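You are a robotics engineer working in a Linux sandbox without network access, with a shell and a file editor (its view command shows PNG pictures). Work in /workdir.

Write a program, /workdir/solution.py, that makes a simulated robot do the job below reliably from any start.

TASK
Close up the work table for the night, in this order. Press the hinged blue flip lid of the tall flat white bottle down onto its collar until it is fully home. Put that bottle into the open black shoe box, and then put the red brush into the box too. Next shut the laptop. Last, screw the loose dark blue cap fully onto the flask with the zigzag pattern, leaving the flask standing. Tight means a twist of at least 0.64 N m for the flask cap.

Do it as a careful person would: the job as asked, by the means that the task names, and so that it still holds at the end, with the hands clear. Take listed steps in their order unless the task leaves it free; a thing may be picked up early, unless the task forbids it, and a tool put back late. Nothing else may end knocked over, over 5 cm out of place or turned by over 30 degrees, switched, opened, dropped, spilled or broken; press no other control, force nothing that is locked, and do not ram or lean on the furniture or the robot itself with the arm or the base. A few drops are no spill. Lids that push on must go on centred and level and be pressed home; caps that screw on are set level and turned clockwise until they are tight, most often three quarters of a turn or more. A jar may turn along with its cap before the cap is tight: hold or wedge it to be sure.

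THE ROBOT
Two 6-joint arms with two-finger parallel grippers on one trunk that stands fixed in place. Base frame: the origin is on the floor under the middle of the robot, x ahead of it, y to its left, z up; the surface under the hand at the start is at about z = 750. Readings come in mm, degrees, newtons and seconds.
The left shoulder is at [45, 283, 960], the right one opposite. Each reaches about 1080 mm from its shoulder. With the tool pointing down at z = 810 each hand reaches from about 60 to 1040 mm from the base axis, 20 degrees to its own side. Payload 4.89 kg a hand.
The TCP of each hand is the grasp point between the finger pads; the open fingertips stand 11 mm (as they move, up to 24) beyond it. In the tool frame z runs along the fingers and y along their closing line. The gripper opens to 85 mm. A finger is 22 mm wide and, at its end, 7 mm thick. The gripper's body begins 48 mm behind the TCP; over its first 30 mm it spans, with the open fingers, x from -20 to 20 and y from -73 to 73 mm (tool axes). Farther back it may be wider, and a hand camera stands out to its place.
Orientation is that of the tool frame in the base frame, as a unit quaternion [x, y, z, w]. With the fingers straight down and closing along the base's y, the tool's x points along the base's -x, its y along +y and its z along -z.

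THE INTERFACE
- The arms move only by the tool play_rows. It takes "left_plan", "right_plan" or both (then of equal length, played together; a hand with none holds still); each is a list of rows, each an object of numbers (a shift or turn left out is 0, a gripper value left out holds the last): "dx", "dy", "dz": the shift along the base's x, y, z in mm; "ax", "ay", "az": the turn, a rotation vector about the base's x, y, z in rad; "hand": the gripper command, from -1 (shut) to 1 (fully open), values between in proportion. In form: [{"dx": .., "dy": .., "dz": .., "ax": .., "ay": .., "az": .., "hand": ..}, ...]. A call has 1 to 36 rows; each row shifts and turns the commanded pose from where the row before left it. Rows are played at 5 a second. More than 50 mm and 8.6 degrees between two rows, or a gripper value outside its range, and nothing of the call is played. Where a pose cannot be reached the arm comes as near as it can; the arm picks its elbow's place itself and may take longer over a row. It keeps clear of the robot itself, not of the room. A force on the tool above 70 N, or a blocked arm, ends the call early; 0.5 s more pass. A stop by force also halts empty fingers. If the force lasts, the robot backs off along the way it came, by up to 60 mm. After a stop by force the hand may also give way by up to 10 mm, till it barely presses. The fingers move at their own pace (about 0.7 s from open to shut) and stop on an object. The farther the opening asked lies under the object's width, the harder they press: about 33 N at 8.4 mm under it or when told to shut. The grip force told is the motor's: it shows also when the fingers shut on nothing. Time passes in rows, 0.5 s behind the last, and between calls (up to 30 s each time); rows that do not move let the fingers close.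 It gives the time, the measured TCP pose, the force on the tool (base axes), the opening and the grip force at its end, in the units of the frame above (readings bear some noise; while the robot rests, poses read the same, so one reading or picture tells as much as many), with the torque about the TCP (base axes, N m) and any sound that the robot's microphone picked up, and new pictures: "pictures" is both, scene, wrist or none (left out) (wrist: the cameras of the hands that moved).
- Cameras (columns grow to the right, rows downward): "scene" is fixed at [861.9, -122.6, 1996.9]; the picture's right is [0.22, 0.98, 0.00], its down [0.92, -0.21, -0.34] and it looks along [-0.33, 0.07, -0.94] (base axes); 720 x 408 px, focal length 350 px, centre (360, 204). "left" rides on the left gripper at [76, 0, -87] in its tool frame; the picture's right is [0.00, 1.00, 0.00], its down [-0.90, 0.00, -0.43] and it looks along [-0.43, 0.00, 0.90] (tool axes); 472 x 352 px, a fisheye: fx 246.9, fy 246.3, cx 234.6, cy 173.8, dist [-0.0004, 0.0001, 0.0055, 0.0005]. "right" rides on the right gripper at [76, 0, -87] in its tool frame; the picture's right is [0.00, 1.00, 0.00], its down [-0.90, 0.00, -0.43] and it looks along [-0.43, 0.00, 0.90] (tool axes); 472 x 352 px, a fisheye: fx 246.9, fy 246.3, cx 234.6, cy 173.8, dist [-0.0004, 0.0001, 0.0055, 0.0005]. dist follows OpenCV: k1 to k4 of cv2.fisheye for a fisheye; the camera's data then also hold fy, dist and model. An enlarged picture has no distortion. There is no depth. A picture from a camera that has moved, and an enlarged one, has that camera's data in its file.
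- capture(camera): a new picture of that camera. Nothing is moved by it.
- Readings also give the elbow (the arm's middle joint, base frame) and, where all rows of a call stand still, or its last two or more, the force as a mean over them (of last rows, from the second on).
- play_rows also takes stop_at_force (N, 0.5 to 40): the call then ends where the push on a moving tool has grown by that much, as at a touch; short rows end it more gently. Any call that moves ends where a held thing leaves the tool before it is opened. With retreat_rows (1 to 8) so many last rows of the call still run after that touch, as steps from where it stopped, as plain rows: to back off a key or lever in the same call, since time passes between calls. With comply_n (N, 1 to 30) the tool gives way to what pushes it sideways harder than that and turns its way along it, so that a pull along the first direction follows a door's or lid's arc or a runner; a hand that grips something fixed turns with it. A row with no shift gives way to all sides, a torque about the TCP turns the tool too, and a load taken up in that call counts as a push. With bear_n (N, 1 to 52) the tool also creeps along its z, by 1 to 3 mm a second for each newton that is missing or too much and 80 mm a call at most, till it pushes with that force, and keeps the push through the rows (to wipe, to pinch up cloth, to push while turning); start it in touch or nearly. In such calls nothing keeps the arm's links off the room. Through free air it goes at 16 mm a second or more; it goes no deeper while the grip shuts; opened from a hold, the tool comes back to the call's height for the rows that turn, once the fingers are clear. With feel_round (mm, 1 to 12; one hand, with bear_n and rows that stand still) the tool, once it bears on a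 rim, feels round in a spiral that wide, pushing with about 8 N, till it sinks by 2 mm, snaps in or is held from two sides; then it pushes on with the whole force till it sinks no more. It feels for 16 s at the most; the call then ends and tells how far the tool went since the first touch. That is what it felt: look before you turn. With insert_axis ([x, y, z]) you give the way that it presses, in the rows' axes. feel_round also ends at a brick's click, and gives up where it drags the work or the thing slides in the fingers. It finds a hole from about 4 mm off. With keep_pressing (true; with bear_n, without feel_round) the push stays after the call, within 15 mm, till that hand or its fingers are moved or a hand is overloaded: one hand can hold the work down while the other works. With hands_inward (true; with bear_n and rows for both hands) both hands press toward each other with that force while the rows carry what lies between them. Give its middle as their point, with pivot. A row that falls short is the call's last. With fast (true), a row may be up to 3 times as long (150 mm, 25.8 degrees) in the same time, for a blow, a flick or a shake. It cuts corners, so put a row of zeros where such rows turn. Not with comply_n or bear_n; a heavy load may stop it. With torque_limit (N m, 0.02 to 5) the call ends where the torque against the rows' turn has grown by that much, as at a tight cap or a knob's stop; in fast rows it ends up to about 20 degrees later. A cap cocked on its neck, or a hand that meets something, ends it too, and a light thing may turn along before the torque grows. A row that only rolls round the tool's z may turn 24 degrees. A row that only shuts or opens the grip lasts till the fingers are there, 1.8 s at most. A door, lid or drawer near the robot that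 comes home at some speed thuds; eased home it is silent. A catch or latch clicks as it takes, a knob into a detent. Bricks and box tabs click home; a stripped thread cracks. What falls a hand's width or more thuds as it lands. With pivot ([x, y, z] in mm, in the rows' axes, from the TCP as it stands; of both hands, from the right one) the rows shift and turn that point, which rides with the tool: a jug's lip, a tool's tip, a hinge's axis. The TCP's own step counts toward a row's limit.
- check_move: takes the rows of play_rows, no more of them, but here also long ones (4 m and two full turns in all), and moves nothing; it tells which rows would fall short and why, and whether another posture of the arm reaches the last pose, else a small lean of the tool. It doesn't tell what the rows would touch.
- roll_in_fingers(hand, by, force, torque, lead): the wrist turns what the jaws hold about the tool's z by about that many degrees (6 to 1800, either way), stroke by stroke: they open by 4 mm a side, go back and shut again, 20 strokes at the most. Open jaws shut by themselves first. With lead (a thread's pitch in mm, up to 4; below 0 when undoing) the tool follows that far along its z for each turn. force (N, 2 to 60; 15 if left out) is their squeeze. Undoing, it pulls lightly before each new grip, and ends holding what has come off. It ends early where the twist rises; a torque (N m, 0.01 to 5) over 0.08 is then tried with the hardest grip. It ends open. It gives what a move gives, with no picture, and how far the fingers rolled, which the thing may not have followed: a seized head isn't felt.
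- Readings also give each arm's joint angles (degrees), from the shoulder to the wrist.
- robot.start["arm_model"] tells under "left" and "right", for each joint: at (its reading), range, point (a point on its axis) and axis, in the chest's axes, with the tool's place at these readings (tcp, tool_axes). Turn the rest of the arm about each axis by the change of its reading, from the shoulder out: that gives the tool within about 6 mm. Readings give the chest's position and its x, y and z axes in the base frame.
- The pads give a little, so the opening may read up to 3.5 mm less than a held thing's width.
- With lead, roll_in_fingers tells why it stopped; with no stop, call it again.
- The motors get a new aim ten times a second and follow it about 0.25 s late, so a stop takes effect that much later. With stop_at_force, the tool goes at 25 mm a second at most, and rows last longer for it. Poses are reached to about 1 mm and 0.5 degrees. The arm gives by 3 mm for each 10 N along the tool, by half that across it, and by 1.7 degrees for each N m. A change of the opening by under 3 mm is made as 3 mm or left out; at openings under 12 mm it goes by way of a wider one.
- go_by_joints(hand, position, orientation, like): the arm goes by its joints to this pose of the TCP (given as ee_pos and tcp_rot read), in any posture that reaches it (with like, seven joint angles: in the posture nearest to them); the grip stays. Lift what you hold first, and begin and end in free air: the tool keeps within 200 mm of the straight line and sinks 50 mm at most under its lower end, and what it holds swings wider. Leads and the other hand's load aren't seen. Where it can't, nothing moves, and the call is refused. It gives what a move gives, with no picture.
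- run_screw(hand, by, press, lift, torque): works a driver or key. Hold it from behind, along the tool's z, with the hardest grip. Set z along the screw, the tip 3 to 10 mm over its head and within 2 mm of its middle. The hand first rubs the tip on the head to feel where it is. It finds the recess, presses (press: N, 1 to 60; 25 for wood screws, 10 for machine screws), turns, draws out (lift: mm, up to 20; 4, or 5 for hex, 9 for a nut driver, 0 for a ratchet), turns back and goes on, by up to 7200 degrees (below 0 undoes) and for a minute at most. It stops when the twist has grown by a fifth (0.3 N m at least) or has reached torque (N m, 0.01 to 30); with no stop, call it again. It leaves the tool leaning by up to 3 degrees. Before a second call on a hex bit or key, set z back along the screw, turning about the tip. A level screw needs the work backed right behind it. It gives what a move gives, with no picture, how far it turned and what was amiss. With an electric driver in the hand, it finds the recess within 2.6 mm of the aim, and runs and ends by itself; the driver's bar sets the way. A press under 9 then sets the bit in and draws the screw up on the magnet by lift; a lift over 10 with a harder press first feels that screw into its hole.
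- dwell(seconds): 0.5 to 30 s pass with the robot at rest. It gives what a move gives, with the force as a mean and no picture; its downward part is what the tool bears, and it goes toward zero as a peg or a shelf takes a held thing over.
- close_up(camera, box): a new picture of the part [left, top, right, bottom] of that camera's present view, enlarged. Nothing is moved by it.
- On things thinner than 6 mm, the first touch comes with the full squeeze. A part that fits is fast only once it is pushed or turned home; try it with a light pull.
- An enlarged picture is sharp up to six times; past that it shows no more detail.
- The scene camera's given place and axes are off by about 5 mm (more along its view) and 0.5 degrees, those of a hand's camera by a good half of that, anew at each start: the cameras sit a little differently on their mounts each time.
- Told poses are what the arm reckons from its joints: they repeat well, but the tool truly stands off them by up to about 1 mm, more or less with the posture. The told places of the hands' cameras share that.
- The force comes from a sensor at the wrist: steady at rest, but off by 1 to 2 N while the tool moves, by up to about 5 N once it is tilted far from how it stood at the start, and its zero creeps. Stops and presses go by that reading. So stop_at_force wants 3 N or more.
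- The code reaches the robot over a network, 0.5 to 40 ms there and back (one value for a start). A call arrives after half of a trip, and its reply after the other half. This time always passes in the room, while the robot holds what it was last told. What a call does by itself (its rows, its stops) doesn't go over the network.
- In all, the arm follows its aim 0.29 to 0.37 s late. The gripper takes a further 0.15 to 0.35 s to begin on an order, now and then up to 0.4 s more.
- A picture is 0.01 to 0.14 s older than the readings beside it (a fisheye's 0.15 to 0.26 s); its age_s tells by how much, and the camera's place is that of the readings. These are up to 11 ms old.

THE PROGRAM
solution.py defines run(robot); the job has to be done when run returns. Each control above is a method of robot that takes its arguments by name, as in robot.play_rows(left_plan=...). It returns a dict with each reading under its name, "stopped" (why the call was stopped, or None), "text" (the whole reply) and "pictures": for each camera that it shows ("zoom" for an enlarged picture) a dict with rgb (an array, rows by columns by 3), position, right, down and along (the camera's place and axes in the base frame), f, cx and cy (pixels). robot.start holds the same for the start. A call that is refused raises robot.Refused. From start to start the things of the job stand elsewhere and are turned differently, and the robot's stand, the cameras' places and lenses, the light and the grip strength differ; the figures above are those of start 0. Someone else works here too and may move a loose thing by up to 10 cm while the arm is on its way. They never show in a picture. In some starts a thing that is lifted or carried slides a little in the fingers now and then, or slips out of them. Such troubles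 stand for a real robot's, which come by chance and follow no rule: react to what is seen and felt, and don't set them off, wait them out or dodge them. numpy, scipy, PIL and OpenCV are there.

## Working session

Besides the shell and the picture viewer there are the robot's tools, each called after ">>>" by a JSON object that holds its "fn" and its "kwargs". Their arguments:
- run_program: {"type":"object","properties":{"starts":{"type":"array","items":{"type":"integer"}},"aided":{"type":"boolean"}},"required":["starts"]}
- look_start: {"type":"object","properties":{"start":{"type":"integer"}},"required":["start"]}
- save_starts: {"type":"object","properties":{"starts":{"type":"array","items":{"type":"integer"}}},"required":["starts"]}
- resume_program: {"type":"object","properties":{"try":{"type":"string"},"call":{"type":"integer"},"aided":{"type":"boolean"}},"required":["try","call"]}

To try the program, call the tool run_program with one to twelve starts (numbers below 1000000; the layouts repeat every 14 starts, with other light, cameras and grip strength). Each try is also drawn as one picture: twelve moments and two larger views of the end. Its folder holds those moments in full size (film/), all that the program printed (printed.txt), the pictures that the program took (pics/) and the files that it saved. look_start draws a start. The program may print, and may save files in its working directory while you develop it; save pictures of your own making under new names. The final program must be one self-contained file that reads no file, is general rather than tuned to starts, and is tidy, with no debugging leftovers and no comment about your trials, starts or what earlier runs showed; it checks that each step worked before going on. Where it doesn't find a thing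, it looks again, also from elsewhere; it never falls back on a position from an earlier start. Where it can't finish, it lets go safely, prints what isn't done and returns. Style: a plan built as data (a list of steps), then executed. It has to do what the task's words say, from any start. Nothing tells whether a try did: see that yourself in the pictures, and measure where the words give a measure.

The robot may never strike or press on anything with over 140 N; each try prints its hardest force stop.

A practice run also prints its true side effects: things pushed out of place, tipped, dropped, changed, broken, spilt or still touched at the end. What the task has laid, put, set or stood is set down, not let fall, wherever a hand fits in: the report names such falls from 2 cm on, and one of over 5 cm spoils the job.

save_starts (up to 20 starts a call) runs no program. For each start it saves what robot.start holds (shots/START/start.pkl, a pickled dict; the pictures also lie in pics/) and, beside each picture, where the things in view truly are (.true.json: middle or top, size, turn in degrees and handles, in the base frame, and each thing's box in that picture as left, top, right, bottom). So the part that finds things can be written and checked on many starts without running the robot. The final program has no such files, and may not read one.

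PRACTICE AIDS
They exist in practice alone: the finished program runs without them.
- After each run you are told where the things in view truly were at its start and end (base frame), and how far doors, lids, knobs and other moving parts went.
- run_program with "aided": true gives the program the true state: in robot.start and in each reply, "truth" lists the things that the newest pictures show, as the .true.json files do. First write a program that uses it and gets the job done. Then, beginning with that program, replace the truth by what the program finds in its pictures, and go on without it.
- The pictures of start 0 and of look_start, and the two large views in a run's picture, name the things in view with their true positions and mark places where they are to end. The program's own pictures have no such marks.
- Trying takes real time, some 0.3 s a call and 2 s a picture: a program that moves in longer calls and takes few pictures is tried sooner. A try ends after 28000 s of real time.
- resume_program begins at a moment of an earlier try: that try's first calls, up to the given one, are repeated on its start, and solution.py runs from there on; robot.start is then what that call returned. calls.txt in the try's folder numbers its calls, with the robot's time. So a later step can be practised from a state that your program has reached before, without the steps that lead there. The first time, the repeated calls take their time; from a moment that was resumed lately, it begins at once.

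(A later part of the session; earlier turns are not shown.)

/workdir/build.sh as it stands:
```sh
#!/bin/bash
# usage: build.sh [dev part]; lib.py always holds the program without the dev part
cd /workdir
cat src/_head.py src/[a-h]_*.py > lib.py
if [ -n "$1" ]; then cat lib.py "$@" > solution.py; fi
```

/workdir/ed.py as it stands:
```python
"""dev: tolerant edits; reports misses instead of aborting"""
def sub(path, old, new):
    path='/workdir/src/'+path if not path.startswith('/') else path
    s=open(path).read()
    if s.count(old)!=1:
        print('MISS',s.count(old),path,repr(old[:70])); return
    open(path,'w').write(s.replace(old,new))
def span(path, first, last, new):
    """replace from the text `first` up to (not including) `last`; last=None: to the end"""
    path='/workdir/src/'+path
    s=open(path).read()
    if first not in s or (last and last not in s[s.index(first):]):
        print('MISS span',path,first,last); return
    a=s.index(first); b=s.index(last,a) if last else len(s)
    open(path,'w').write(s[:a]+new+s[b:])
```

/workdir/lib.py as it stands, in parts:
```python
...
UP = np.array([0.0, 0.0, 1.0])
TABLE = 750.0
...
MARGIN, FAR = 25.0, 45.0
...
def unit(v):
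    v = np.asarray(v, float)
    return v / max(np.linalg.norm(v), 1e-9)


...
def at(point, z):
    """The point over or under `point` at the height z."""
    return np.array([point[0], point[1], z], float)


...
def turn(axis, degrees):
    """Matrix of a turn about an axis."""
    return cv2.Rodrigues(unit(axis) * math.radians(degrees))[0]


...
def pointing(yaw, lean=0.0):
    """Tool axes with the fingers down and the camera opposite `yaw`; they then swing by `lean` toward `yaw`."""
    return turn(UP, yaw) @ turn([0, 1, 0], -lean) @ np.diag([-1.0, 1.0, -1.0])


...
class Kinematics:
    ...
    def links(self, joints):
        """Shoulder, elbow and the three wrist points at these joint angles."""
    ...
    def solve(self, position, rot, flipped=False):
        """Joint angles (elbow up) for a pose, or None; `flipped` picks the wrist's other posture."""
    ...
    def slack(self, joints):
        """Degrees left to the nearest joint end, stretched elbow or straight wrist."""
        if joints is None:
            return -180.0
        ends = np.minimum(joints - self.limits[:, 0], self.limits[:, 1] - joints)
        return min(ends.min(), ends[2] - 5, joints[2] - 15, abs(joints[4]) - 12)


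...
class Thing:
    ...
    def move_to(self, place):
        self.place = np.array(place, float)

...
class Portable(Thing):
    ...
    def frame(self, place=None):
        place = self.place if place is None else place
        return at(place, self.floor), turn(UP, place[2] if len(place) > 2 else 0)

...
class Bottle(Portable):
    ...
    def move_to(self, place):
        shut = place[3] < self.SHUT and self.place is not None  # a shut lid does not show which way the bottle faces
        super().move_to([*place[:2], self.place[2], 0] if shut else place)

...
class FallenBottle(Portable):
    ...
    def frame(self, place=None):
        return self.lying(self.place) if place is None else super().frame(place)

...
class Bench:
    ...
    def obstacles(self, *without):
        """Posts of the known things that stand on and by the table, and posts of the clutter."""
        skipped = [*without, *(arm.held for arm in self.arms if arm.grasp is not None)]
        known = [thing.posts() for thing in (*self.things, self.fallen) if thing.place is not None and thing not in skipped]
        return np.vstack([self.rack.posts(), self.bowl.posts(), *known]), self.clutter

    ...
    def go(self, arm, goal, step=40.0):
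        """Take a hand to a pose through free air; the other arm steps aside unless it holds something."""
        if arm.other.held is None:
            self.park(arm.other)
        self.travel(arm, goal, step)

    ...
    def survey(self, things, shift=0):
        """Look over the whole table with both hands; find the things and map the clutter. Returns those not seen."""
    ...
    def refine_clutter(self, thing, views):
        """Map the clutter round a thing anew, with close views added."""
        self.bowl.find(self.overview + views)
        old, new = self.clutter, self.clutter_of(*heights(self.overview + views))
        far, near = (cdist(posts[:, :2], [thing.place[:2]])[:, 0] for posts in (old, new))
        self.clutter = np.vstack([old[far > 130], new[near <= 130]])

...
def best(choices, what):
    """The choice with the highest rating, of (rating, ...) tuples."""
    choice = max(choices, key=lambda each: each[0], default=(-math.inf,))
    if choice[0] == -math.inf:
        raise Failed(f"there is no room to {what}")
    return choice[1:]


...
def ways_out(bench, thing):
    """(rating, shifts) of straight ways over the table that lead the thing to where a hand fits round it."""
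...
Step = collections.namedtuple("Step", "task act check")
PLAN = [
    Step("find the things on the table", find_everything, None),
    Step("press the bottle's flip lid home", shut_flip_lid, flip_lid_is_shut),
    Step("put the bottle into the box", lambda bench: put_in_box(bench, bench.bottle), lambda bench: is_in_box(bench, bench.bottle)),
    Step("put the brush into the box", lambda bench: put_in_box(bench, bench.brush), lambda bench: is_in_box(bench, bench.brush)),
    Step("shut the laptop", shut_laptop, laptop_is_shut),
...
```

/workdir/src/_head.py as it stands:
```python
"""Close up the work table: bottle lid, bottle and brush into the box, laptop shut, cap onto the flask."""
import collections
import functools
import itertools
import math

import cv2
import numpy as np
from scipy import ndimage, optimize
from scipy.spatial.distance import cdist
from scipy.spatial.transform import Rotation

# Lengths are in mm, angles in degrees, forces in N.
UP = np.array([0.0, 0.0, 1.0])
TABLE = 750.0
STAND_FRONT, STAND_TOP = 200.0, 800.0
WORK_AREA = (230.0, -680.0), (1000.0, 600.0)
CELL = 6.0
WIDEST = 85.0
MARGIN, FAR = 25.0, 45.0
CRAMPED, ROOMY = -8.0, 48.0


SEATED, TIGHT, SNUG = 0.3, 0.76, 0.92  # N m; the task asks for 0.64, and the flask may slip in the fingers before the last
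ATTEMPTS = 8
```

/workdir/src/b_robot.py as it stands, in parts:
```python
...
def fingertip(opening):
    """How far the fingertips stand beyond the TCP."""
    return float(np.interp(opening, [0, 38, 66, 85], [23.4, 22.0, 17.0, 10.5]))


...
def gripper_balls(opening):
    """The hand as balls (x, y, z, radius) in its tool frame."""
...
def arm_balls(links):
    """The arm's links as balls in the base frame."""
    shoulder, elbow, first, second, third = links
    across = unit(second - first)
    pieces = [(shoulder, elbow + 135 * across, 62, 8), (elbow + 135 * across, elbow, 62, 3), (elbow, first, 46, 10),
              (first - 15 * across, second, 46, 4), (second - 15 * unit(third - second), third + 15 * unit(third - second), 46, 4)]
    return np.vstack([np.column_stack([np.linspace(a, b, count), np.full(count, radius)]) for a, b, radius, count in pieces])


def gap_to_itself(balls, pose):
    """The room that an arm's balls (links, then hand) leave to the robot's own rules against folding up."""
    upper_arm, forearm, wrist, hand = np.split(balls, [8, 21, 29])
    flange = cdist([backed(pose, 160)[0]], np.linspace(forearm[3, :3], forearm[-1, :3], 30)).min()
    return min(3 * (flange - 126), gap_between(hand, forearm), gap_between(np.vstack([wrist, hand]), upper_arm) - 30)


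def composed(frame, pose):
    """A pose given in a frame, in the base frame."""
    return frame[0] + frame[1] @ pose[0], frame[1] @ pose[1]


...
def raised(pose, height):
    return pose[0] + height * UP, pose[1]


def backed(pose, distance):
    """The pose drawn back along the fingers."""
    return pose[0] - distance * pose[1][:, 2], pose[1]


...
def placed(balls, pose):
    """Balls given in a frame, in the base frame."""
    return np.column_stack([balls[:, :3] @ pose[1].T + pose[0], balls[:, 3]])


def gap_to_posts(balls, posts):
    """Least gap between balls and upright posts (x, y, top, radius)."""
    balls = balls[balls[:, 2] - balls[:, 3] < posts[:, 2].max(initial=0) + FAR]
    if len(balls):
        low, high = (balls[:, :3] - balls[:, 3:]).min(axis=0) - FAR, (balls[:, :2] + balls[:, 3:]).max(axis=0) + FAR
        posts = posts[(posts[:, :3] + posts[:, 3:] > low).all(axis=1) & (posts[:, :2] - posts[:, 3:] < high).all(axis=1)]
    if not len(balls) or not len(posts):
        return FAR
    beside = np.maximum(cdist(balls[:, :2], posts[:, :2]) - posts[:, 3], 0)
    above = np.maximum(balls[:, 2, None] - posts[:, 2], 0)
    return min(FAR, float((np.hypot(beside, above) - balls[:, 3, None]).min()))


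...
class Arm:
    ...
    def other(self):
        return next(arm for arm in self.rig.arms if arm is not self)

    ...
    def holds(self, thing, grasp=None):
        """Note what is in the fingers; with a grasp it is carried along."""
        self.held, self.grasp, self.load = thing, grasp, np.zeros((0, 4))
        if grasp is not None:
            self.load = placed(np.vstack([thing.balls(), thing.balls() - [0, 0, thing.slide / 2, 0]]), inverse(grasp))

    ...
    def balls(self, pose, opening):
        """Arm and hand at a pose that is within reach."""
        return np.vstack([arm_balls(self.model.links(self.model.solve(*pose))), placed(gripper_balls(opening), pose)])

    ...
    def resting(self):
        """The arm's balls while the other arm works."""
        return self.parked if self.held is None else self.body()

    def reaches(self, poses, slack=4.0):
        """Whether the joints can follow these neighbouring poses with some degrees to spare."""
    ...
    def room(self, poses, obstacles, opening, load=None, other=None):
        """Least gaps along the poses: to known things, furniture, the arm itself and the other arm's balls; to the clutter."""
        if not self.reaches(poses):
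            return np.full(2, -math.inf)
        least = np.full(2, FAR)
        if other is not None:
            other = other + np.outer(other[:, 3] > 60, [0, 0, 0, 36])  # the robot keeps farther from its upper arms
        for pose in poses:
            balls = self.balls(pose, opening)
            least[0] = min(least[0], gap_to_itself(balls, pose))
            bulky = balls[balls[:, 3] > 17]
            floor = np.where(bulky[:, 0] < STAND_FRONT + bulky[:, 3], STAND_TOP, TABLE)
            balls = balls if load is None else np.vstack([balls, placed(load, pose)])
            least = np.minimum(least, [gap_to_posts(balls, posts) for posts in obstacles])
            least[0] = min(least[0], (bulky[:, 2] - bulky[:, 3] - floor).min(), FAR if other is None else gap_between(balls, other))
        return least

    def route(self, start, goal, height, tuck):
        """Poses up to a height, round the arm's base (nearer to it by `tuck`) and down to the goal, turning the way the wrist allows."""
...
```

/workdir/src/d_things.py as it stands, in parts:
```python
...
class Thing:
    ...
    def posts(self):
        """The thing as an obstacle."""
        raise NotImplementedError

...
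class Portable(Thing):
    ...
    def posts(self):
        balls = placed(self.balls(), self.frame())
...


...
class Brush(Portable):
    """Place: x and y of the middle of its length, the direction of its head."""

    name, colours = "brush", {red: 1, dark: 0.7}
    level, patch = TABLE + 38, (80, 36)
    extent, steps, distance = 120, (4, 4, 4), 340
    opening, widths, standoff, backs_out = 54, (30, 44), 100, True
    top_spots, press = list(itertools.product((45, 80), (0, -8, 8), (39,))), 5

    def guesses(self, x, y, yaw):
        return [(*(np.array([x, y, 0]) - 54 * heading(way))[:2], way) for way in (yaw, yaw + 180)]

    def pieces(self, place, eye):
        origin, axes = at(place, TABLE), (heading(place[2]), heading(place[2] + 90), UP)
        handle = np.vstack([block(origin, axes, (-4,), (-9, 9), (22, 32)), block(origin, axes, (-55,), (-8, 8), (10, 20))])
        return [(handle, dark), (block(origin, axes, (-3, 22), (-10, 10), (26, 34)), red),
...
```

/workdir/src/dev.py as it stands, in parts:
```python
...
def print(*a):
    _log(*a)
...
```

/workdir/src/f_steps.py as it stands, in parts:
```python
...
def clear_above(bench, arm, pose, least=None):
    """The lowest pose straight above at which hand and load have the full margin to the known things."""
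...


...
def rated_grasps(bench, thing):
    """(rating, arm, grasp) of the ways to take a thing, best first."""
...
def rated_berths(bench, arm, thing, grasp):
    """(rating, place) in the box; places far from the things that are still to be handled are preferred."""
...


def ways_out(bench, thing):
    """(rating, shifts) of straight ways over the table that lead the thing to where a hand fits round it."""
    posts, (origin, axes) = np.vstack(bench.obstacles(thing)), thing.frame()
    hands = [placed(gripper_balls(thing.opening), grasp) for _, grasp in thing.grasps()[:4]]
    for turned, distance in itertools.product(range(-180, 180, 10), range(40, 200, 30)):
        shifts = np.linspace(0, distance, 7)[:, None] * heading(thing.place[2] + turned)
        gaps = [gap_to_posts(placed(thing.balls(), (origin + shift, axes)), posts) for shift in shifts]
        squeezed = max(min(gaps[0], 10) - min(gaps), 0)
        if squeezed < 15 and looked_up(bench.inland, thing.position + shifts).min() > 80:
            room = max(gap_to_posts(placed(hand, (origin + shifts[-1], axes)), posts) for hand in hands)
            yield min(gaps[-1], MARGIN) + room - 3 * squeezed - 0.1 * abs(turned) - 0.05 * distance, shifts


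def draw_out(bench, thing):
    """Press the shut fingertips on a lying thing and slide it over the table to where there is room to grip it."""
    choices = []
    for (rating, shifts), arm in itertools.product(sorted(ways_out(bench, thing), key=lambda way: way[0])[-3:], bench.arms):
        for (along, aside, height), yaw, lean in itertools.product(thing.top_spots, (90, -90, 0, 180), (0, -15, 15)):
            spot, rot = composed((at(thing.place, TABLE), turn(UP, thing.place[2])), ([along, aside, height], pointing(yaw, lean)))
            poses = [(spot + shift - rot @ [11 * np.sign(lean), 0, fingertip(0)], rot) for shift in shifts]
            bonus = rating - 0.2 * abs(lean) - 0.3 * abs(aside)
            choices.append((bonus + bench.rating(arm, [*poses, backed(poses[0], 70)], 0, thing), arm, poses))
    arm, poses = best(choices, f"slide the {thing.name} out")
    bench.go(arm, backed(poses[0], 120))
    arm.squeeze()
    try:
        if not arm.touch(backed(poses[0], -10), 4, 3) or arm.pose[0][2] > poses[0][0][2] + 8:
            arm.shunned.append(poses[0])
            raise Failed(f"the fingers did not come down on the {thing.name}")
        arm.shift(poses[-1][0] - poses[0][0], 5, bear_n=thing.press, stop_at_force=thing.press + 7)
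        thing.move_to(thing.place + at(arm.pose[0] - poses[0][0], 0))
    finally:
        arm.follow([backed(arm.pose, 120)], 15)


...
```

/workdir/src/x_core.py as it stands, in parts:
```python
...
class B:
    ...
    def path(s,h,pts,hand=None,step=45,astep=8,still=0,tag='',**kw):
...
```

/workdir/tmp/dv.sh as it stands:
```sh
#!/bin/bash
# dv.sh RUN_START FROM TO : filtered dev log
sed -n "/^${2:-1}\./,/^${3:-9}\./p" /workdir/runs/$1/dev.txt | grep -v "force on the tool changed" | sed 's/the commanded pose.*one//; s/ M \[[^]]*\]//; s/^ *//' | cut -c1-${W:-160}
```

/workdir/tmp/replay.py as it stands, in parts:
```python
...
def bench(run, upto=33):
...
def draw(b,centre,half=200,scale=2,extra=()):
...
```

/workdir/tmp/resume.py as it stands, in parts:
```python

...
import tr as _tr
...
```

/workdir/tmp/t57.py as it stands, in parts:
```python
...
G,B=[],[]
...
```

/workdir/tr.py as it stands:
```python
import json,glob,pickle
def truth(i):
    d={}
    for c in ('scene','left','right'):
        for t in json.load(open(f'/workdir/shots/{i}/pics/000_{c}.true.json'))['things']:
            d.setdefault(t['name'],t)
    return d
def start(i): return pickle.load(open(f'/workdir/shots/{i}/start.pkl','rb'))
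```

View /workdir/runs/039_start42/film.png

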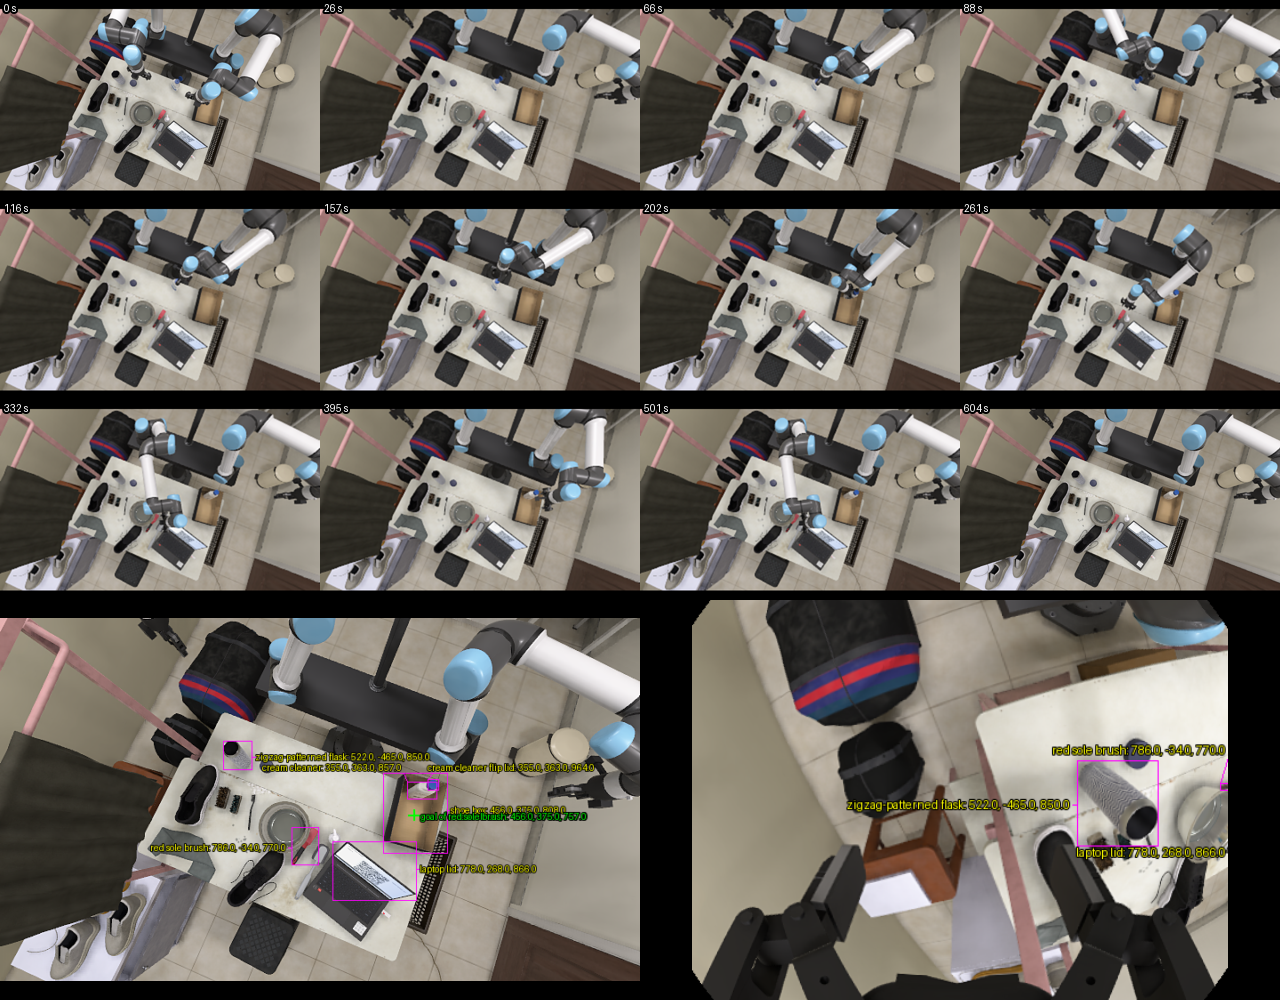

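```bash
cd /workdir; cat tmp/replay.py; cat logv.py; W=220 tmp/dv.sh 039_start43 6 7 | grep -v "\[find\|\[best" | head -90
```

```text
"""dev: a Bench rebuilt from a run's pictures"""
import sys; sys.path.insert(0,'/workdir')
import lib as L, logv, numpy as np, cv2, tr, fake, data
np.set_printoptions(precision=1,suppress=True,linewidth=200)
def bench(run, upto=33):
    vs=logv.views(run,L); i=int(run.split('start')[-1])
    b=L.Bench(fake.Fake(tr.start(i%14),L.Kinematics))
    sv=[v for v in vs if v.n<=upto]; it=iter(sv)
    class A:
        pass
    b.SURVEY=[(400,400)]*((len(sv)+1)//2); b.picture=lambda arm: next(it,sv[-1]); go=b.go; b.go=lambda *a:None
    b.survey(b.things); b.go=go; del b.SURVEY
    return b,vs
def draw(b,centre,half=200,scale=2,extra=()):
    im=np.full((2*half*scale,2*half*scale,3),255,np.uint8)
    px=lambda p:(int((p[1]-centre[1]+half)*scale),int((p[0]-centre[0]+half)*scale))
    known,cl=b.obstacles()
    for p in cl[np.argsort(cl[:,2])]:
        c=cv2.applyColorMap(np.uint8([[np.clip((p[2]-750)*1.3,0,255)]]),cv2.COLORMAP_JET)[0,0].tolist(); cv2.circle(im,px(p),int(p[3]*scale),c,-1)
    for p in known: cv2.circle(im,px(p),int(p[3]*scale),(90,90,90),1)
    for p in extra: cv2.circle(im,px(p),int(p[3]*scale),(255,0,255),1)
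    return im
"""dev: rebuild views from a run's log.pkl"""
import pickle, glob, numpy as np, tr
def load(run):
    d=glob.glob(f'/workdir/runs/{run}*')[0] if not run.startswith('runs') else run
    return pickle.load(open(d+'/log.pkl','rb')), int(d.split('start')[-1].split('_')[0])
def views(run, L, calls=None):
    log,i=load(run); st=tr.start(i%14)
    class R: start=st
    rig=L.Rig(R); vs=[]
    for n,name,args,pics,state,T,extra in log:
        if calls is not None and n not in calls: continue
        rig.state.update(state)
        for a,(s,l) in zip(rig.arms,extra): a.camera_shift,a.load=s,l
        arm=[a for a in rig.arms if a.name==args['camera']][0] if args.get('camera') in ('left','right') else None
        for k,p in pics.items():
            v=L.View(p, arm.pose[1]@arm.camera_shift if arm else np.zeros(3), [] if k=='zoom' else np.vstack([a.body() for a in rig.arms]))
            v.n=n; v.raw=p['rgb']; v.T=T; v.pose=arm.pose if arm else None; v.kind=k; v.state=state
            vs.append(v)
    return vs
6. screw the cap onto the flask
[hold 420 t=712.6] cap tcp [ 450. -350.  781.] w 64.8 g 30.7 F [-0.6, -0.4, -0.3] in hand [-1.  0. 10.] tilt 1
[hold 421 t=713.8] cap tcp [ 450. -350.  794.] w 52.6 g 1.4 F [-0.7, -0.5, 0.3] in hand [ 2.  1. 33.] tilt 0
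[call 421 t=713.8] stopped in row 1 (right hand): the held thing left the tool;  
the cap slipped out of the fingers
[hold 422 t=715.0] flask tcp [ 451. -150.  862.] w 85.3 g 0.1 F [2.5, 1.4, 1.0] in hand [10. -0.  6.] tilt 0
[hold 423 t=717.4] flask tcp [358. -72. 910.] w 85.3 g 0.1 F [2.8, 0.7, 0.7] in hand [ 10.   0. 137.] tilt 0
[call 425 t=724.6] stopped in row 3 (right hand): the held thing left the tool;  
the right arm was stopped on its way
[hold 486 t=817.6] cap tcp [ 453. -352.  781.] w 64.4 g 31.2 F [-0.3, -0.4, 0.1] in hand [-1.  0. 11.] tilt 1
[hold 487 t=818.5] cap tcp [ 452. -353.  794.] w 64.4 g 30.8 F [-0.8, -0.7, -0.3] in hand [-1.  0. 10.] tilt 0
[hold 488 t=819.9] cap tcp [ 464. -272.  794.] w 63.4 g 0.1 F [-0.4, -1.0, 0.7] in hand [-1.  1. 25.] tilt 0
[hold 489 t=820.8] cap tcp [ 464. -272.  802.] w 11.5 g 1.2 F [-0.6, 0.0, 0.4] in hand [-2.  1. 41.] tilt 0
[call 489 t=820.8] stopped in row 1 (right hand): the held thing left the tool;  
the cap slipped out of the fingers
[hold 490 t=822.0] flask tcp [ 452. -149.  861.] w 85.3 g 0.0 F [3.0, 1.4, 0.6] in hand [10. -0.  6.] tilt 0
[hold 491 t=824.4] flask tcp [359. -72. 909.] w 85.3 g 0.0 F [2.9, 1.0, 0.8] in hand [  9.  -1. 136.] tilt 0
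[hold 553 t=923.2] cap tcp [ 464. -271.  782.] w 64.8 g 30.7 F [-0.2, -0.8, -0.2] in hand [-1.  0. 11.] tilt 0
[hold 554 t=924.9] cap tcp [ 464. -272.  868.] w 53.6 g 0.0 F [-0.2, -0.8, 0.7] in hand [ -0.  -1. 108.] tilt 0
[call 554 t=924.9] stopped in row 5 (right hand): the held thing left the tool;  
the cap slipped out of the fingers
[hold 555 t=926.3] flask tcp [ 454. -148.  861.] w 85.3 g 0.1 F [2.5, -0.8, 1.0] in hand [9. 0. 7.] tilt 0
[truth 556] shoe box [435.0, 434.0, 808.0] -> [434.0, 437.0, 808.0] yaw -165.0->-166.0 tilt 0
[truth 556] red sole brush [399.0, 425.0, 774.0] -> [398.0, 429.0, 774.0] yaw -75.0->-76.0 tilt 0
[hold 556 t=928.7] flask tcp [454. -27. 909.] w 85.3 g 0.1 F [2.6, -0.8, 1.1] in hand [  8.  -0. 137.] tilt 0
[hold 618 t=1025.7] cap tcp [ 465. -271.  781.] w 65.2 g 30.6 F [0.1, -1.6, 0.0] in hand [-0.  0. 10.] tilt 0
[hold 619 t=1027.8] cap tcp [ 466. -271.  897.] w 0.0 g 17.3 F [-0.2, -1.3, 0.5] in hand [ -1.  -0. 136.] tilt 0
[call 619 t=1027.8] stopped in row 7 (right hand): the held thing left the tool;  
the cap slipped out of the fingers
[hold 620 t=1029.0] flask tcp [ 455. -149.  861.] w 85.3 g 0.0 F [3.1, 0.0, 1.1] in hand [9. 0. 7.] tilt 0
[hold 621 t=1031.4] flask tcp [454. -29. 910.] w 85.3 g 0.1 F [3.0, -0.7, 0.8] in hand [  9.   1. 137.] tilt 0
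[hold 683 t=1131.3] cap tcp [ 465. -270.  782.] w 64.4 g 30.2 F [-0.6, -1.0, 0.0] in hand [-1. -0. 10.] tilt 0
[hold 684 t=1133.2] cap tcp [ 465. -270.  884.] w 64.4 g 30.7 F [-0.1, -1.0, 0.1] in hand [-1.  0.  9.] tilt 0
[hold 685 t=1136.5] cap tcp [ 456. -152. 1011.] w 64.4 g 30.8 F [-0.3, -1.3, 0.0] in hand [-0.  1. 10.] tilt 0
[hold 686 t=1137.5] cap tcp [ 456. -152.  998.] w 64.4 g 30.8 F [-1.0, -1.7, 0.7] in hand [ 0.  0. 10.] tilt 0
[hold 687 t=1138.3] cap tcp [ 456. -152.  998.] w 64.4 g 31.1 F [-1.0, -1.3, 0.3] in hand [ 0.  0. 10.] tilt 0
[hold 688 t=1141.7] cap tcp [ 456. -152.  976.] w 64.4 g 30.9 F [-0.1, -0.9, 1.9] in hand [-0.  1. 10.] tilt 0
[hold 689 t=1142.8] cap tcp [ 456. -152.  976.] w 64.4 g 30.8 F [-0.2, -1.3, 1.6] in hand [-0.  1. 10.] tilt 0
touched True [-0.   0.2 25.5] [-0.2, -1.3, 1.6]
[truth 690] flask cap [455.0, -152.0, 966.0] -> [456.0, -152.0, 963.0] yaw 108.0->-112.0 tilt 0
wind 220 [ 0.3  0.2 23.2] [-2.1, -1.8, 5.4] [0.1, -0.01, 0.04]
[truth 695] flask cap [455.0, -152.0, 963.0] -> [455.0, -152.0, 962.0] yaw -112.0->127.0 tilt 0
[call 695 t=1167.6] stopped in row 22 (right hand): the torque grew by the amount asked; the commanded pose is now the measured on 
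wind 341 [ 0.5 -0.  22.1] [0.1, -1.8, 1.4] [0.1, -0.06, -0.66]
[truth 701] flask cap [455.0, -152.0, 962.0] -> [455.0, -152.0, 962.0] yaw 127.0->123.0 tilt 0
[call 701 t=1181.5] stopped in row 10 (right hand): the torque grew by the amount asked; the commanded pose is now the measured on 
wind 344 [-0.1 -0.3 25.2] [-1.1, -1.2, 0.2] [0.09, -0.11, -0.03]
[truth 703] flask cap [455.0, -152.0, 962.0] -> [455.0, -152.0, 962.0] yaw 123.0->117.0 tilt 0
[call 703 t=1190.1] stopped in row 27 (right hand): the torque grew by the amount asked; the commanded pose is now the measured on 
wind 351 [-0.4 -0.3 25.2] [-0.6, -0.8, 0.6] [0.12, -0.13, 0.01]
[hold 706 t=1193.9] flask tcp [ 455. -148.  861.] w 85.3 g 0.1 F [2.9, -0.4, 1.3] in hand [9. 1. 7.] tilt 0
[hold 707 t=1196.3] flask tcp [461. -28. 910.] w 85.3 g 0.0 F [2.6, -0.6, 1.3] in hand [  9.   1. 138.] tilt 0
the cap met a twist of 0.92 N m after 351 degrees
7. take the hands clear
```

```bash
cd /workdir; cat > tmp/t60.py <<'E'
import sys; sys.path.insert(0,'/workdir/tmp')
from replay import *
b,vs=bench('039_start42')
b.brush.move_to([787,-35,168.5]); b.bottle.place=np.array([355,363,6,0.])
close=[v for v in vs if 186<=v.n<=191]; b.refine_clutter(b.brush,close)
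print(b.bowl.middle,[len(close)])
w=sorted(L.ways_out(b,b.brush),key=lambda w:w[0])[-6:]
for r,s in w: print(round(r),s[-1])
t=b.brush; import itertools
rows=[]
for arm in b.arms:
  for (along,aside,h),yaw,lean in itertools.product(t.top_spots+[(10,0,35),(-30,0,27),(-60,0,20)],(90,-90,0,180),(0,-15,15)):
    spot,rot=L.composed((L.at(t.place,750),L.turn(L.UP,t.place[2])),([along,aside,h],L.pointing(yaw,lean)))
    poses=[(spot+s-rot@[11*np.sign(lean),0,L.fingertip(0)],rot) for s in w[-1][1]]
    ob=b.obstacles(t)[0], b.clutter[b.clutter[:,2]>825]
    g=arm.room(poses,ob,0,None,arm.other.resting()); g0=arm.room(poses[:1],ob,0,None,arm.other.resting())
    rows.append((min(g),arm.name,along,aside,yaw,lean,g.round(0),g0.round(0)))
for r in sorted(rows,key=lambda r:-r[0])[:14]: print(r)
for r in [r for r in sorted(rows,key=lambda r:-r[0]) if r[2]>40][:6]: print(r)
im=draw(b,(780,-20),180,2,L.placed(t.balls(),t.frame()))
raw=cv2.resize(close[-1].raw[:,:,::-1],None,fx=720/352,fy=720/352)
cv2.imwrite('tmp/m.png',np.hstack([im,raw]))
E
python3 tmp/t60.py
```

```text
[ 737. -143.  846.] [2]
26 [-127.4   25.9    0. ]
31 [-121.    47.6    0. ]
38 [-156.8   31.9    0. ]
42 [-176.8   69.6    0. ]
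49 [-148.9   58.6    0. ]
50 [-186.2   37.9    0. ]
(np.float64(-1.9876735079932502), 'left', 80, -8, -90, 15, array([-2.,  9.]), array([-2., 15.]))
(np.float64(-1.9876735079932502), 'right', 80, -8, -90, 15, array([-2.,  9.]), array([-2., 15.]))
(np.float64(-5.9903808250475805), 'left', 45, -8, -90, 15, array([-6.,  9.]), array([-6., 37.]))
(np.float64(-5.9903808250475805), 'right', 45, -8, -90, 15, array([-6.,  9.]), array([-6., 37.]))
(np.float64(-7.241417027513904), 'left', 80, 0, -90, 0, array([-7., -6.]), array([-7.,  2.]))
(np.float64(-7.241417027513904), 'right', 80, 0, -90, 0, array([-7., -6.]), array([-7.,  2.]))
(np.float64(-9.72907038314088), 'left', 80, 0, -90, 15, array([-10.,  17.]), array([-10.,  22.]))
(np.float64(-9.72907038314088), 'right', 80, 0, -90, 15, array([-10.,  17.]), array([-10.,  22.]))
(np.float64(-12.954814326396516), 'left', 45, 0, -90, 0, array([-13.,  -6.]), array([-13.,  29.]))
(np.float64(-12.954814326396516), 'right', 45, 0, -90, 0, array([-13.,  -6.]), array([-13.,  29.]))
(np.float64(-13.123515969695347), 'left', 10, 0, -90, 0, array([-13.,  -5.]), array([-13.,  45.]))
(np.float64(-13.123515969695347), 'right', 10, 0, -90, 0, array([-13.,  -5.]), array([-13.,  45.]))
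(np.float64(-13.126069124852293), 'left', -30, 0, -90, 0, array([-13.,  -5.]), array([-6., 27.]))
(np.float64(-13.126069124852293), 'right', -30, 0, -90, 0, array([-13.,  -5.]), array([-6., 27.]))
(np.float64(-1.9876735079932502), 'left', 80, -8, -90, 15, array([-2.,  9.]), array([-2., 15.]))
(np.float64(-1.9876735079932502), 'right', 80, -8, -90, 15, array([-2.,  9.]), array([-2., 15.]))
(np.float64(-5.9903808250475805), 'left', 45, -8, -90, 15, array([-6.,  9.]), array([-6., 37.]))
(np.float64(-5.9903808250475805), 'right', 45, -8, -90, 15, array([-6.,  9.]), array([-6., 37.]))
(np.float64(-7.241417027513904), 'left', 80, 0, -90, 0, array([-7., -6.]), array([-7.,  2.]))
(np.float64(-7.241417027513904), 'right', 80, 0, -90, 0, array([-7., -6.]), array([-7.,  2.]))
```

View /workdir/tmp/m.png

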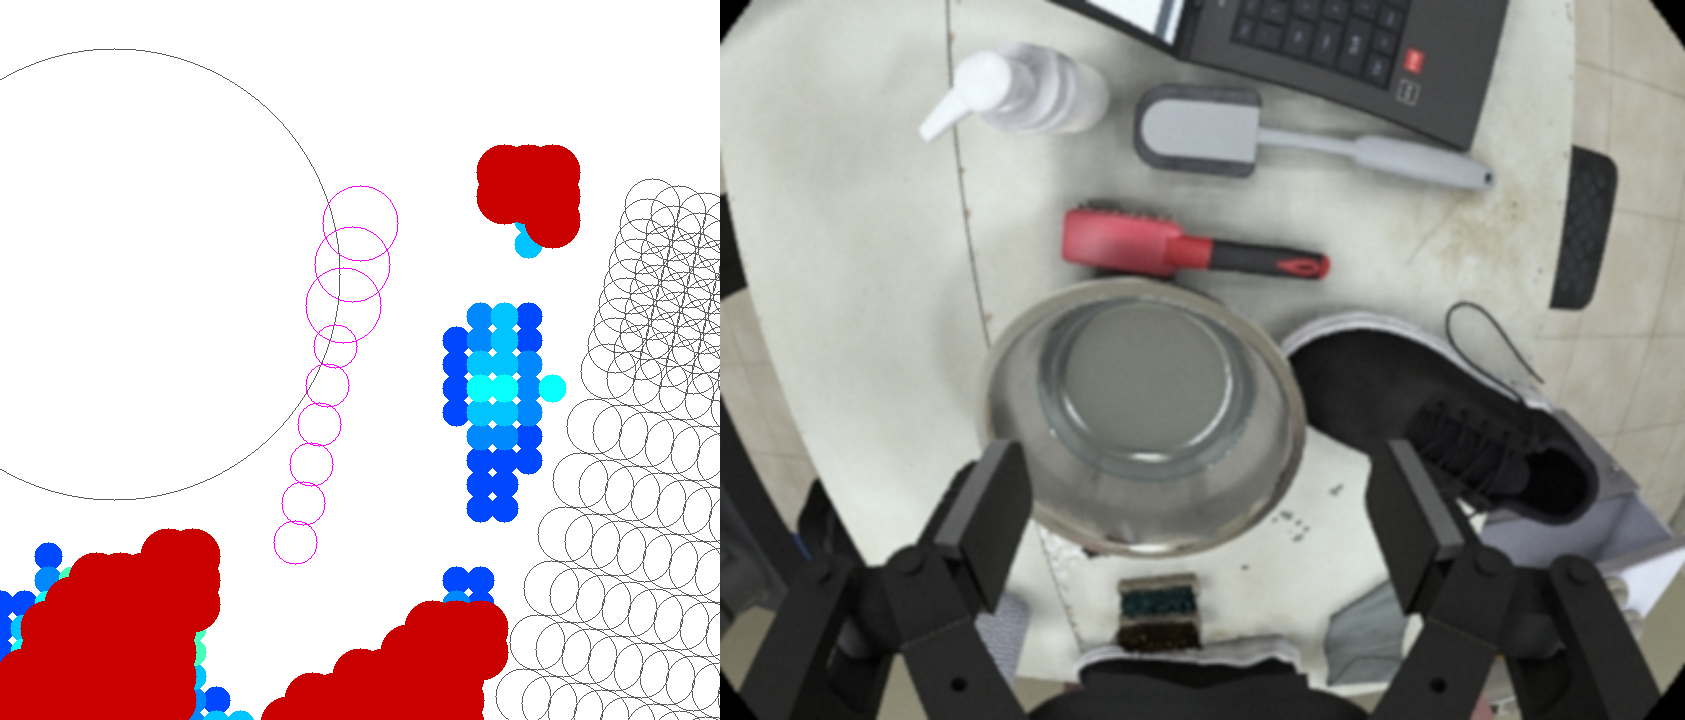

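```bash
cd /workdir; python3 - <<'E'
from ed import *
sub('f_steps.py','(90, -90, 0, 180), (0, -15, 15)):','(90, -90, 0, 180), (0, -15, 15, -25, 25, -35, 35)):')
sub('f_steps.py','5, bear_n=thing.press, stop_at_force=thing.press + 7)','5, bear_n=thing.press, insert_axis=[0, 0, -1], stop_at_force=thing.press + 7)')
E
./build.sh
sed -i 's/(0,-15,15))/(0,-15,15,25,-25,35,-35))/; /^im=/,$d' tmp/t60.py; python3 tmp/t60.py | sed -n 8,14p
cat > tmp/t61.py <<'E'
import sys; sys.path.insert(0,'/workdir/tmp')
from replay import *
import itertools
b,vs=bench('039_start43')
t=b.bottle; t.place=np.array([543,141,343,0.])
b.refine_clutter(t,[v for v in vs if 73<=v.n<=81])
grasps=L.rated_grasps(b,t)
direct=[(r+3*min(max(L.rated_berths(b,a,t,g))[0]-L.ROOMY,0),a,g) for r,a,g in grasps[:16]]
arm,g=L.best(direct,''); arm.holds(t,g)
berth,=L.best(L.rated_berths(b,arm,t,g),'')
goal=L.clear_above(b,arm,L.composed(t.frame(berth),g)); start=L.raised(L.composed(t.frame(),g),35)
other=arm.other.parked; ob=b.obstacles()
print(start[0],goal[0],berth,[arm.room([p],ob,45,arm.load,other) for p in (start,goal)])
for tuck in (0,120,200,-120):
  for h in np.arange(start[0][2],1310,50):
    ps=arm.route(start,goal,h,tuck); ok=arm.reaches(ps)
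    print(tuck,int(h),arm.room(ps,ob,45,arm.load,other), round(min(L.gap_to_itself(arm.balls(p,45),p) for p in ps)) if ok else [round(arm.model.slack(arm.model.solve(*p))) for p in ps])
print([arm.model.solve(*p).round(0) for p in (start,goal)])
E
python3 tmp/t61.py | cut -c1-200
```

```text
(np.float64(-1.9876735079932502), 'left', 80, -8, -90, 15, array([-2.,  9.]), array([-2., 15.]))
(np.float64(-1.9876735079932502), 'right', 80, -8, -90, 15, array([-2.,  9.]), array([-2., 15.]))
(np.float64(-5.9903808250475805), 'left', 45, -8, -90, 15, array([-6.,  9.]), array([-6., 37.]))
(np.float64(-5.9903808250475805), 'right', 45, -8, -90, 15, array([-6.,  9.]), array([-6., 37.]))
(np.float64(-7.241417027513904), 'left', 80, 0, -90, 0, array([-7., -6.]), array([-7.,  2.]))
(np.float64(-7.241417027513904), 'right', 80, 0, -90, 0, array([-7., -6.]), array([-7.,  2.]))
(np.float64(-8.277573660268246), 'left', 80, 0, 0, -35, array([-8., -6.]), array([-8., -6.]))
[544.8 146.7 921. ] [ 533.8  454.4 1124. ] (np.float64(532.1957951507197), np.float64(460.20268039344563), np.float64(195.08774738221692)) [array([29.6, 45. ]), array([22.4, 45. ])]
0 921 [ 7.6 45. ] 18
0 971 [17.8 45. ] 18
0 1021 [17.8 45. ] 18
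0 1071 [17.8 45. ] 18
0 1121 [17.8 45. ] 18
0 1171 [17.8 45. ] 18
0 1221 [17.8 45. ] 18
0 1271 [-inf -inf] [36, 36, 36, 36, 36, 36, 36, 36, 36, 39, 41, 35, 28, 22, 15, 9, 3, -4, -8, -8, -3, 4, 10, 17, 23, 30, 37, 42, 39, 37, 37, 37, 37, 37]
120 921 [-20.3  45. ] 18
120 971 [ 3.3 45. ] 18
120 1021 [17.8 45. ] 18
120 1071 [17.8 45. ] 18
120 1121 [17.8 45. ] 18
120 1171 [17.8 45. ] 18
120 1221 [17.8 45. ] 18
120 1271 [17.8 45. ] 18
200 921 [-23.  45.] 18
200 971 [-12.6  45. ] 18
200 1021 [17.8 45. ] 18
200 1071 [18. 45.] 18
200 1121 [18.3 45. ] 18
200 1171 [18.3 45. ] 18
200 1221 [18.3 45. ] 18
200 1271 [18.3 45. ] 18
-120 921 [-23.  45.] 18
-120 971 [-23.  45.] 18
-120 1021 [-23.  45.] 18
-120 1071 [-inf -inf] [36, 36, 36, 36, 39, 42, 45, 49, 40, 31, 21, 13, 3, -4, -6, -1, 8, 17, 27, 36, 45, 46, 42, 39, 37]
-120 1121 [-inf -inf] [36, 36, 36, 36, 36, 39, 42, 45, 43, 34, 24, 13, 2, -180, -180, -180, -180, 1, 13, 24, 34, 44, 46, 42, 39, 37]
-120 1171 [-inf -inf] [36, 36, 36, 36, 36, 36, 36, 39, 42, 44, 35, 23, 11, -180, -180, -180, -180, -180, -180, -180, -180, 11, 24, 35, 46, 42, 39, 37, 37, 37]
-120 1221 [-inf -inf] [36, 36, 36, 36, 36, 36, 36, 36, 39, 42, 35, 23, 8, -180, -180, -180, -180, -180, -180, -180, -180, -180, -180, 8, 24, 36, 42, 39, 37, 37, 37, 37]
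-120 1271 [-inf -inf] [36, 36, 36, 36, 36, 36, 36, 36, 36, 39, 34, 22, 4, -180, -180, -180, -180, -180, -180, -180, -180, -180, -180, -180, -180, 6, 24, 37, 39, 37, 37, 37, 37, 37]
[array([ -3.,  17., 111., 110.,  48.,  63.]), array([ -0.,   5.,  95.,  85., 133., -70.])]
```

```bash
cd /workdir; python3 - <<'E'
from ed import *
sub('b_robot.py','''            least[0] = min(least[0], gap_to_itself(balls, pose))
''','''            if gap_to_itself(balls, pose) < 2:
                return np.full(2, -math.inf)
''')
sub('b_robot.py','to known things, furniture, the arm itself and the other arm\'s balls;','to known things, furniture and the other arm\'s balls;')
span('f_steps.py','def draw_out(bench, thing):','    bench.go(arm, backed(poses[0], 120))','''def rated_presses(bench, thing):
    """(rating, arm, pose) of the ways to put the shut fingertips on a lying thing, best first."""
    found, leans = [], (0, -15, 15, -25, 25, -35, 35)
    for arm, (along, aside, height), yaw, lean in itertools.product(bench.arms, thing.top_spots, (90, -90, 0, 180), leans):
        spot, rot = composed((at(thing.place, TABLE), turn(UP, thing.place[2])), ([along, aside, height], pointing(yaw, lean)))
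        pose = spot - rot @ [11 * np.sign(lean), 0, fingertip(0)], rot
        found.append((bench.rating(arm, [pose, backed(pose, 70)], 0, thing) - 0.4 * abs(lean) - 0.3 * abs(aside), arm, pose))
    return sorted((each for each in found if each[0] > -math.inf), key=lambda each: -each[0])


def draw_out(bench, thing):
    """Press the shut fingertips on a lying thing and slide it over the table to where there is room to grip it."""
    ways, choices = sorted(ways_out(bench, thing), key=lambda way: -way[0]), []
    for rating, arm, (position, rot) in rated_presses(bench, thing)[:40]:
        for gain, shifts in ways:
            poses = [(position + shift, rot) for shift in shifts]
            room = bench.rating(arm, poses, 0, thing)
            if room > -math.inf:
                choices.append((gain + (rating + room) / 2, arm, poses))
                break
    arm, poses = best(choices, f"slide the {thing.name} out")
''')
sub('f_steps.py','range(40, 200, 30)):','(20, 40, 70, 100, 130, 160, 190)):')
sub('d_things.py','list(itertools.product((45, 80), (0, -8, 8), (39,))), 5','[*itertools.product((32, 55, 80), (0, -9, 9), (39,)), (10, 0, 35)], 5')
E
./build.sh
cat > tmp/t60.py <<'E'
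import sys,time; sys.path.insert(0,'/workdir/tmp')
from replay import *
b,vs=bench('039_start42')
b.brush.move_to([787,-35,168.5]); b.bottle.place=np.array([355,363,6,0.])
close=[v for v in vs if 186<=v.n<=191]; b.refine_clutter(b.brush,close)
t=b.brush
P=L.rated_presses(b,t); print(len(P),[(round(r),a.name,p[0].round(0),p[1][:,2].round(2)) for r,a,p in P[:6]])
def best(ch,w):
    for c in sorted(ch,key=lambda c:-c[0])[:5]: print(round(c[0]),c[1].name,c[2][0][0],c[2][-1][0]-c[2][0][0],c[2][0][1][:,2]*90)
    raise SystemExit
L.best=best; t0=time.time()
try: L.draw_out(b,t)
finally: print(time.time()-t0)
E
python3 tmp/t60.py
cat > tmp/t62.py <<'E'
import sys,time; sys.path.insert(0,'/workdir/tmp')
from replay import *
b,vs=bench('039_start43'); a=b.arms[0]
b.bottle.place=np.array([531,461,15,0.]); b.brush.place=np.array([399,425,15.]); b.laptop.place[3]=0
for d in (0,65,130):
    p=L.backed((np.array([454,-148,861.]),L.pointing(-90,68)),d); B=a.balls(p,85)
    print(p[0],a.model.solve(*p),a.model.links(a.model.solve(*p)).round(0).tolist())
    for t in (b.box,b.bottle): print(t.name,L.gap_to_posts(B,t.posts()))
E
python3 tmp/t62.py; sed -n '554,558p' runs/039_start43/calls.txt | cut -c1-250; ls runs/039_start43/film
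```

```text
0 []
1.895716667175293
[ 454. -148.  861.] [ 26.3  47.2 114.  208.8  33.7 -37.2] [[-1.0, 296.0, 960.0], [337.0, 276.0, 1249.0], [450.0, 220.0, 878.0], [393.0, 106.0, 878.0], [454.0, 76.0, 952.0]]
box 45.0
bottle 45.0
[454.  -87.7 885.3] [ 19.7  39.9 122.7 202.5  29.2 -46.3] [[14.0, 290.0, 960.0], [314.0, 322.0, 1286.0], [424.0, 282.0, 912.0], [382.0, 163.0, 912.0], [454.0, 137.0, 976.0]]
box 8.666782030469413
bottle 45.0
[454.  -27.5 909.7] [ 12.3  30.9 130.4 189.1  25.1 -59.8] [[31.0, 285.0, 960.0], [272.0, 367.0, 1325.0], [395.0, 340.0, 954.0], [368.0, 216.0, 954.0], [454.0, 197.0, 1000.0]]
box 42.000909231105624
bottle 45.0
554 924.9 s play_rows
555 926.3 s play_rows
556 928.7 s play_rows
557 934.4 s play_rows
558 935.6 s play_rows
00_0s.png
01_39s.png
02_94s.png
03_141s.png
04_209s.png
05_297s.png
06_411s.png
07_569s.png
08_784s.png
09_923s.png
10_1084s.png
11_1219s.png
```

```bash
cd /workdir; python3 - <<'E'
from ed import *
sub('b_robot.py','(first - 15 * across, second, 46, 4), (second - 15 * unit(third - second), third + 15 * unit(third - second), 46, 4)]','(first - 25 * across, second, 52, 4), (second - 20 * down, third + 20 * down, 50, 4)]')
sub('b_robot.py','    across = unit(second - first)\n','    across, down = unit(second - first), unit(third - second)\n')
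sub('b_robot.py','upper_arm) - 30)','upper_arm) - 24)')
E
./build.sh; python3 tmp/t57.py | head -1
cat > tmp/t63.py <<'E'
import sys,time,itertools; sys.path.insert(0,'/workdir/tmp')
from replay import *
b,vs=bench('039_start42')
b.brush.move_to([787,-35,168.5]); b.bottle.place=np.array([355,363,6,0.])
close=[v for v in vs if 186<=v.n<=191]; b.refine_clutter(b.brush,close)
t=b.brush; G=L.gripper_balls(0)
for (along,aside,h),lean,yaw in itertools.product([(80,-9,39),(32,-9,39)],(15,0,-15,-25,-35),(-90,90,0,180)):
    spot,rot=L.composed((L.at(t.place,750),L.turn(L.UP,t.place[2])),([along,aside,h],L.pointing(yaw,lean)))
    p=(spot-rot@[11*np.sign(lean),0,L.fingertip(0)],rot); B=L.placed(G,p)
    g=[L.gap_to_posts(B[i:i+1],b.bowl.posts()) for i in range(len(B))]
    if yaw in(-90,90): print(along,lean,yaw,'bowl',round(min(g)),G[np.argmin(g)],'laptop',round(L.gap_to_posts(B,b.laptop.posts())),'clutter',round(L.gap_to_posts(B,b.clutter[b.clutter[:,2]>825])), spot)
E
python3 tmp/t63.py
```

```text
[-0.9 -2.6 -5.6 -6.4 -7.7] [ 2.1 15.8 44.5 78. ]
80 15 -90 bowl -1 [  0.  -22.  -27.6  14. ] laptop 45 clutter 14 [710.4 -10.2 789. ]
80 15 90 bowl 1 [-5.   5.  16.4  7. ] laptop -4 clutter -14 [710.4 -10.2 789. ]
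80 0 -90 bowl 1 [  0.  -22.  -27.6  14. ] laptop 45 clutter -5 [710.4 -10.2 789. ]
80 0 90 bowl 1 [  0.   22.  -27.6  14. ] laptop 16 clutter -17 [710.4 -10.2 789. ]
80 -15 -90 bowl 1 [ 5.  -5.  16.4  7. ] laptop 37 clutter -14 [710.4 -10.2 789. ]
80 -15 90 bowl -1 [  0.   22.  -27.6  14. ] laptop 44 clutter -10 [710.4 -10.2 789. ]
80 -25 -90 bowl 3 [ 5.  -5.  16.4  7. ] laptop 12 clutter -28 [710.4 -10.2 789. ]
80 -25 90 bowl -10 [  0.   22.  -27.6  14. ] laptop 45 clutter 5 [710.4 -10.2 789. ]
80 -35 -90 bowl 5 [ 5.  -5.  16.4  7. ] laptop -16 clutter -34 [710.4 -10.2 789. ]
80 -35 90 bowl -14 [  0.   22.  -27.6  14. ] laptop 45 clutter 28 [710.4 -10.2 789. ]
32 15 -90 bowl -5 [  0.  -10.  -21.6  16. ] laptop 45 clutter 45 [757.4 -19.8 789. ]
32 15 90 bowl -7 [-5.   5.  16.4  7. ] laptop 24 clutter 19 [757.4 -19.8 789. ]
32 0 -90 bowl -4 [  0.  -10.  -21.6  16. ] laptop 45 clutter 35 [757.4 -19.8 789. ]
32 0 90 bowl -4 [  0.   10.  -21.6  16. ] laptop 42 clutter 31 [757.4 -19.8 789. ]
32 -15 -90 bowl -7 [ 5.   5.  16.4  7. ] laptop 45 clutter 19 [757.4 -19.8 789. ]
32 -15 90 bowl -5 [  0.   10.  -21.6  16. ] laptop 45 clutter 36 [757.4 -19.8 789. ]
32 -25 -90 bowl -7 [ 5.  -5.  16.4  7. ] laptop 35 clutter 4 [757.4 -19.8 789. ]
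32 -25 90 bowl -13 [  0.   10.  -21.6  16. ] laptop 45 clutter 43 [757.4 -19.8 789. ]
32 -35 -90 bowl -4 [ 5.  -5.  16.4  7. ] laptop 20 clutter -5 [757.4 -19.8 789. ]
32 -35 90 bowl -16 [  0.   10.  -21.6  16. ] laptop 45 clutter 45 [757.4 -19.8 789. ]
```

```bash
cd /workdir; python3 - <<'E'
from ed import *
sub('b_robot.py','''    beside = np.maximum(cdist(balls[:, :2], posts[:, :2]) - posts[:, 3], 0)
    above = np.maximum(balls[:, 2, None] - posts[:, 2], 0)
    return min(FAR, float((np.hypot(beside, above) - balls[:, 3, None]).min()))''','''    above = balls[:, 2, None] - posts[:, 2]
    radii = posts[:, 3] + 0.4 * (posts[:, 3] > 100) * np.minimum(above + balls[:, 3, None], 0)
    beside = np.maximum(cdist(balls[:, :2], posts[:, :2]) - radii, 0)
    return min(FAR, float((np.hypot(beside, np.maximum(above, 0)) - balls[:, 3, None]).min()))''')
sub('b_robot.py','"""Least gap between balls and upright posts (x, y, top, radius)."""','"""Least gap between balls and upright posts (x, y, top, radius); a post as wide as a bowl narrows toward its foot."""')
E
./build.sh; python3 tmp/t60.py
```

```text
2 [(-40, 'left', array([757., -20., 815.]), array([-0.1, -0.4, -0.9])), (-40, 'left', array([757., -20., 815.]), array([-0.1, -0.4, -0.9]))]
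-49 left [757.4 -19.9 814.9] [17.6  9.5  0. ] [ -7.6 -37.3 -81.6]
-49 left [757.4 -19.9 814.9] [17.6  9.5  0. ] [ -7.6 -37.3 -81.6]
2.094658851623535
```

```bash
cd /workdir; cat tmp/x1.py; cat > tmp/x1_brush.py <<'E'

def _f(bench):
    bench.survey(bench.things)
ATTEMPTS = 3
PLAN[0] = Step('f', _f, None)
STEPS = [PLAN[3], PLAN[-1]]
E
./build.sh src/dev.py tmp/resume.py tmp/x1_brush.py
```

```text
def _f(bench):
    arm = bench.arms[0]
    print(arm.pose, arm.read('joint angles'), arm.model.solve(*arm.pose))
    for by in ([0, 0, -40], [0, 0, 40], [-30, -30, 30], [40, 0, 0]):
        rows = arm.rows([(arm.pose[0] + by, arm.pose[1])], 10)
        r = bench.rig.robot.check_move(left_plan=rows)
        print(by, {k: v for k, v in r.items() if k != 'truth'})
    arm.shift(-40 * UP, 10)
    print(arm.rig.state['text'])
ATTEMPTS = 1
PLAN[0] = Step('f', _f, None)
STEPS = [Step('n', lambda b: None, None)]
```

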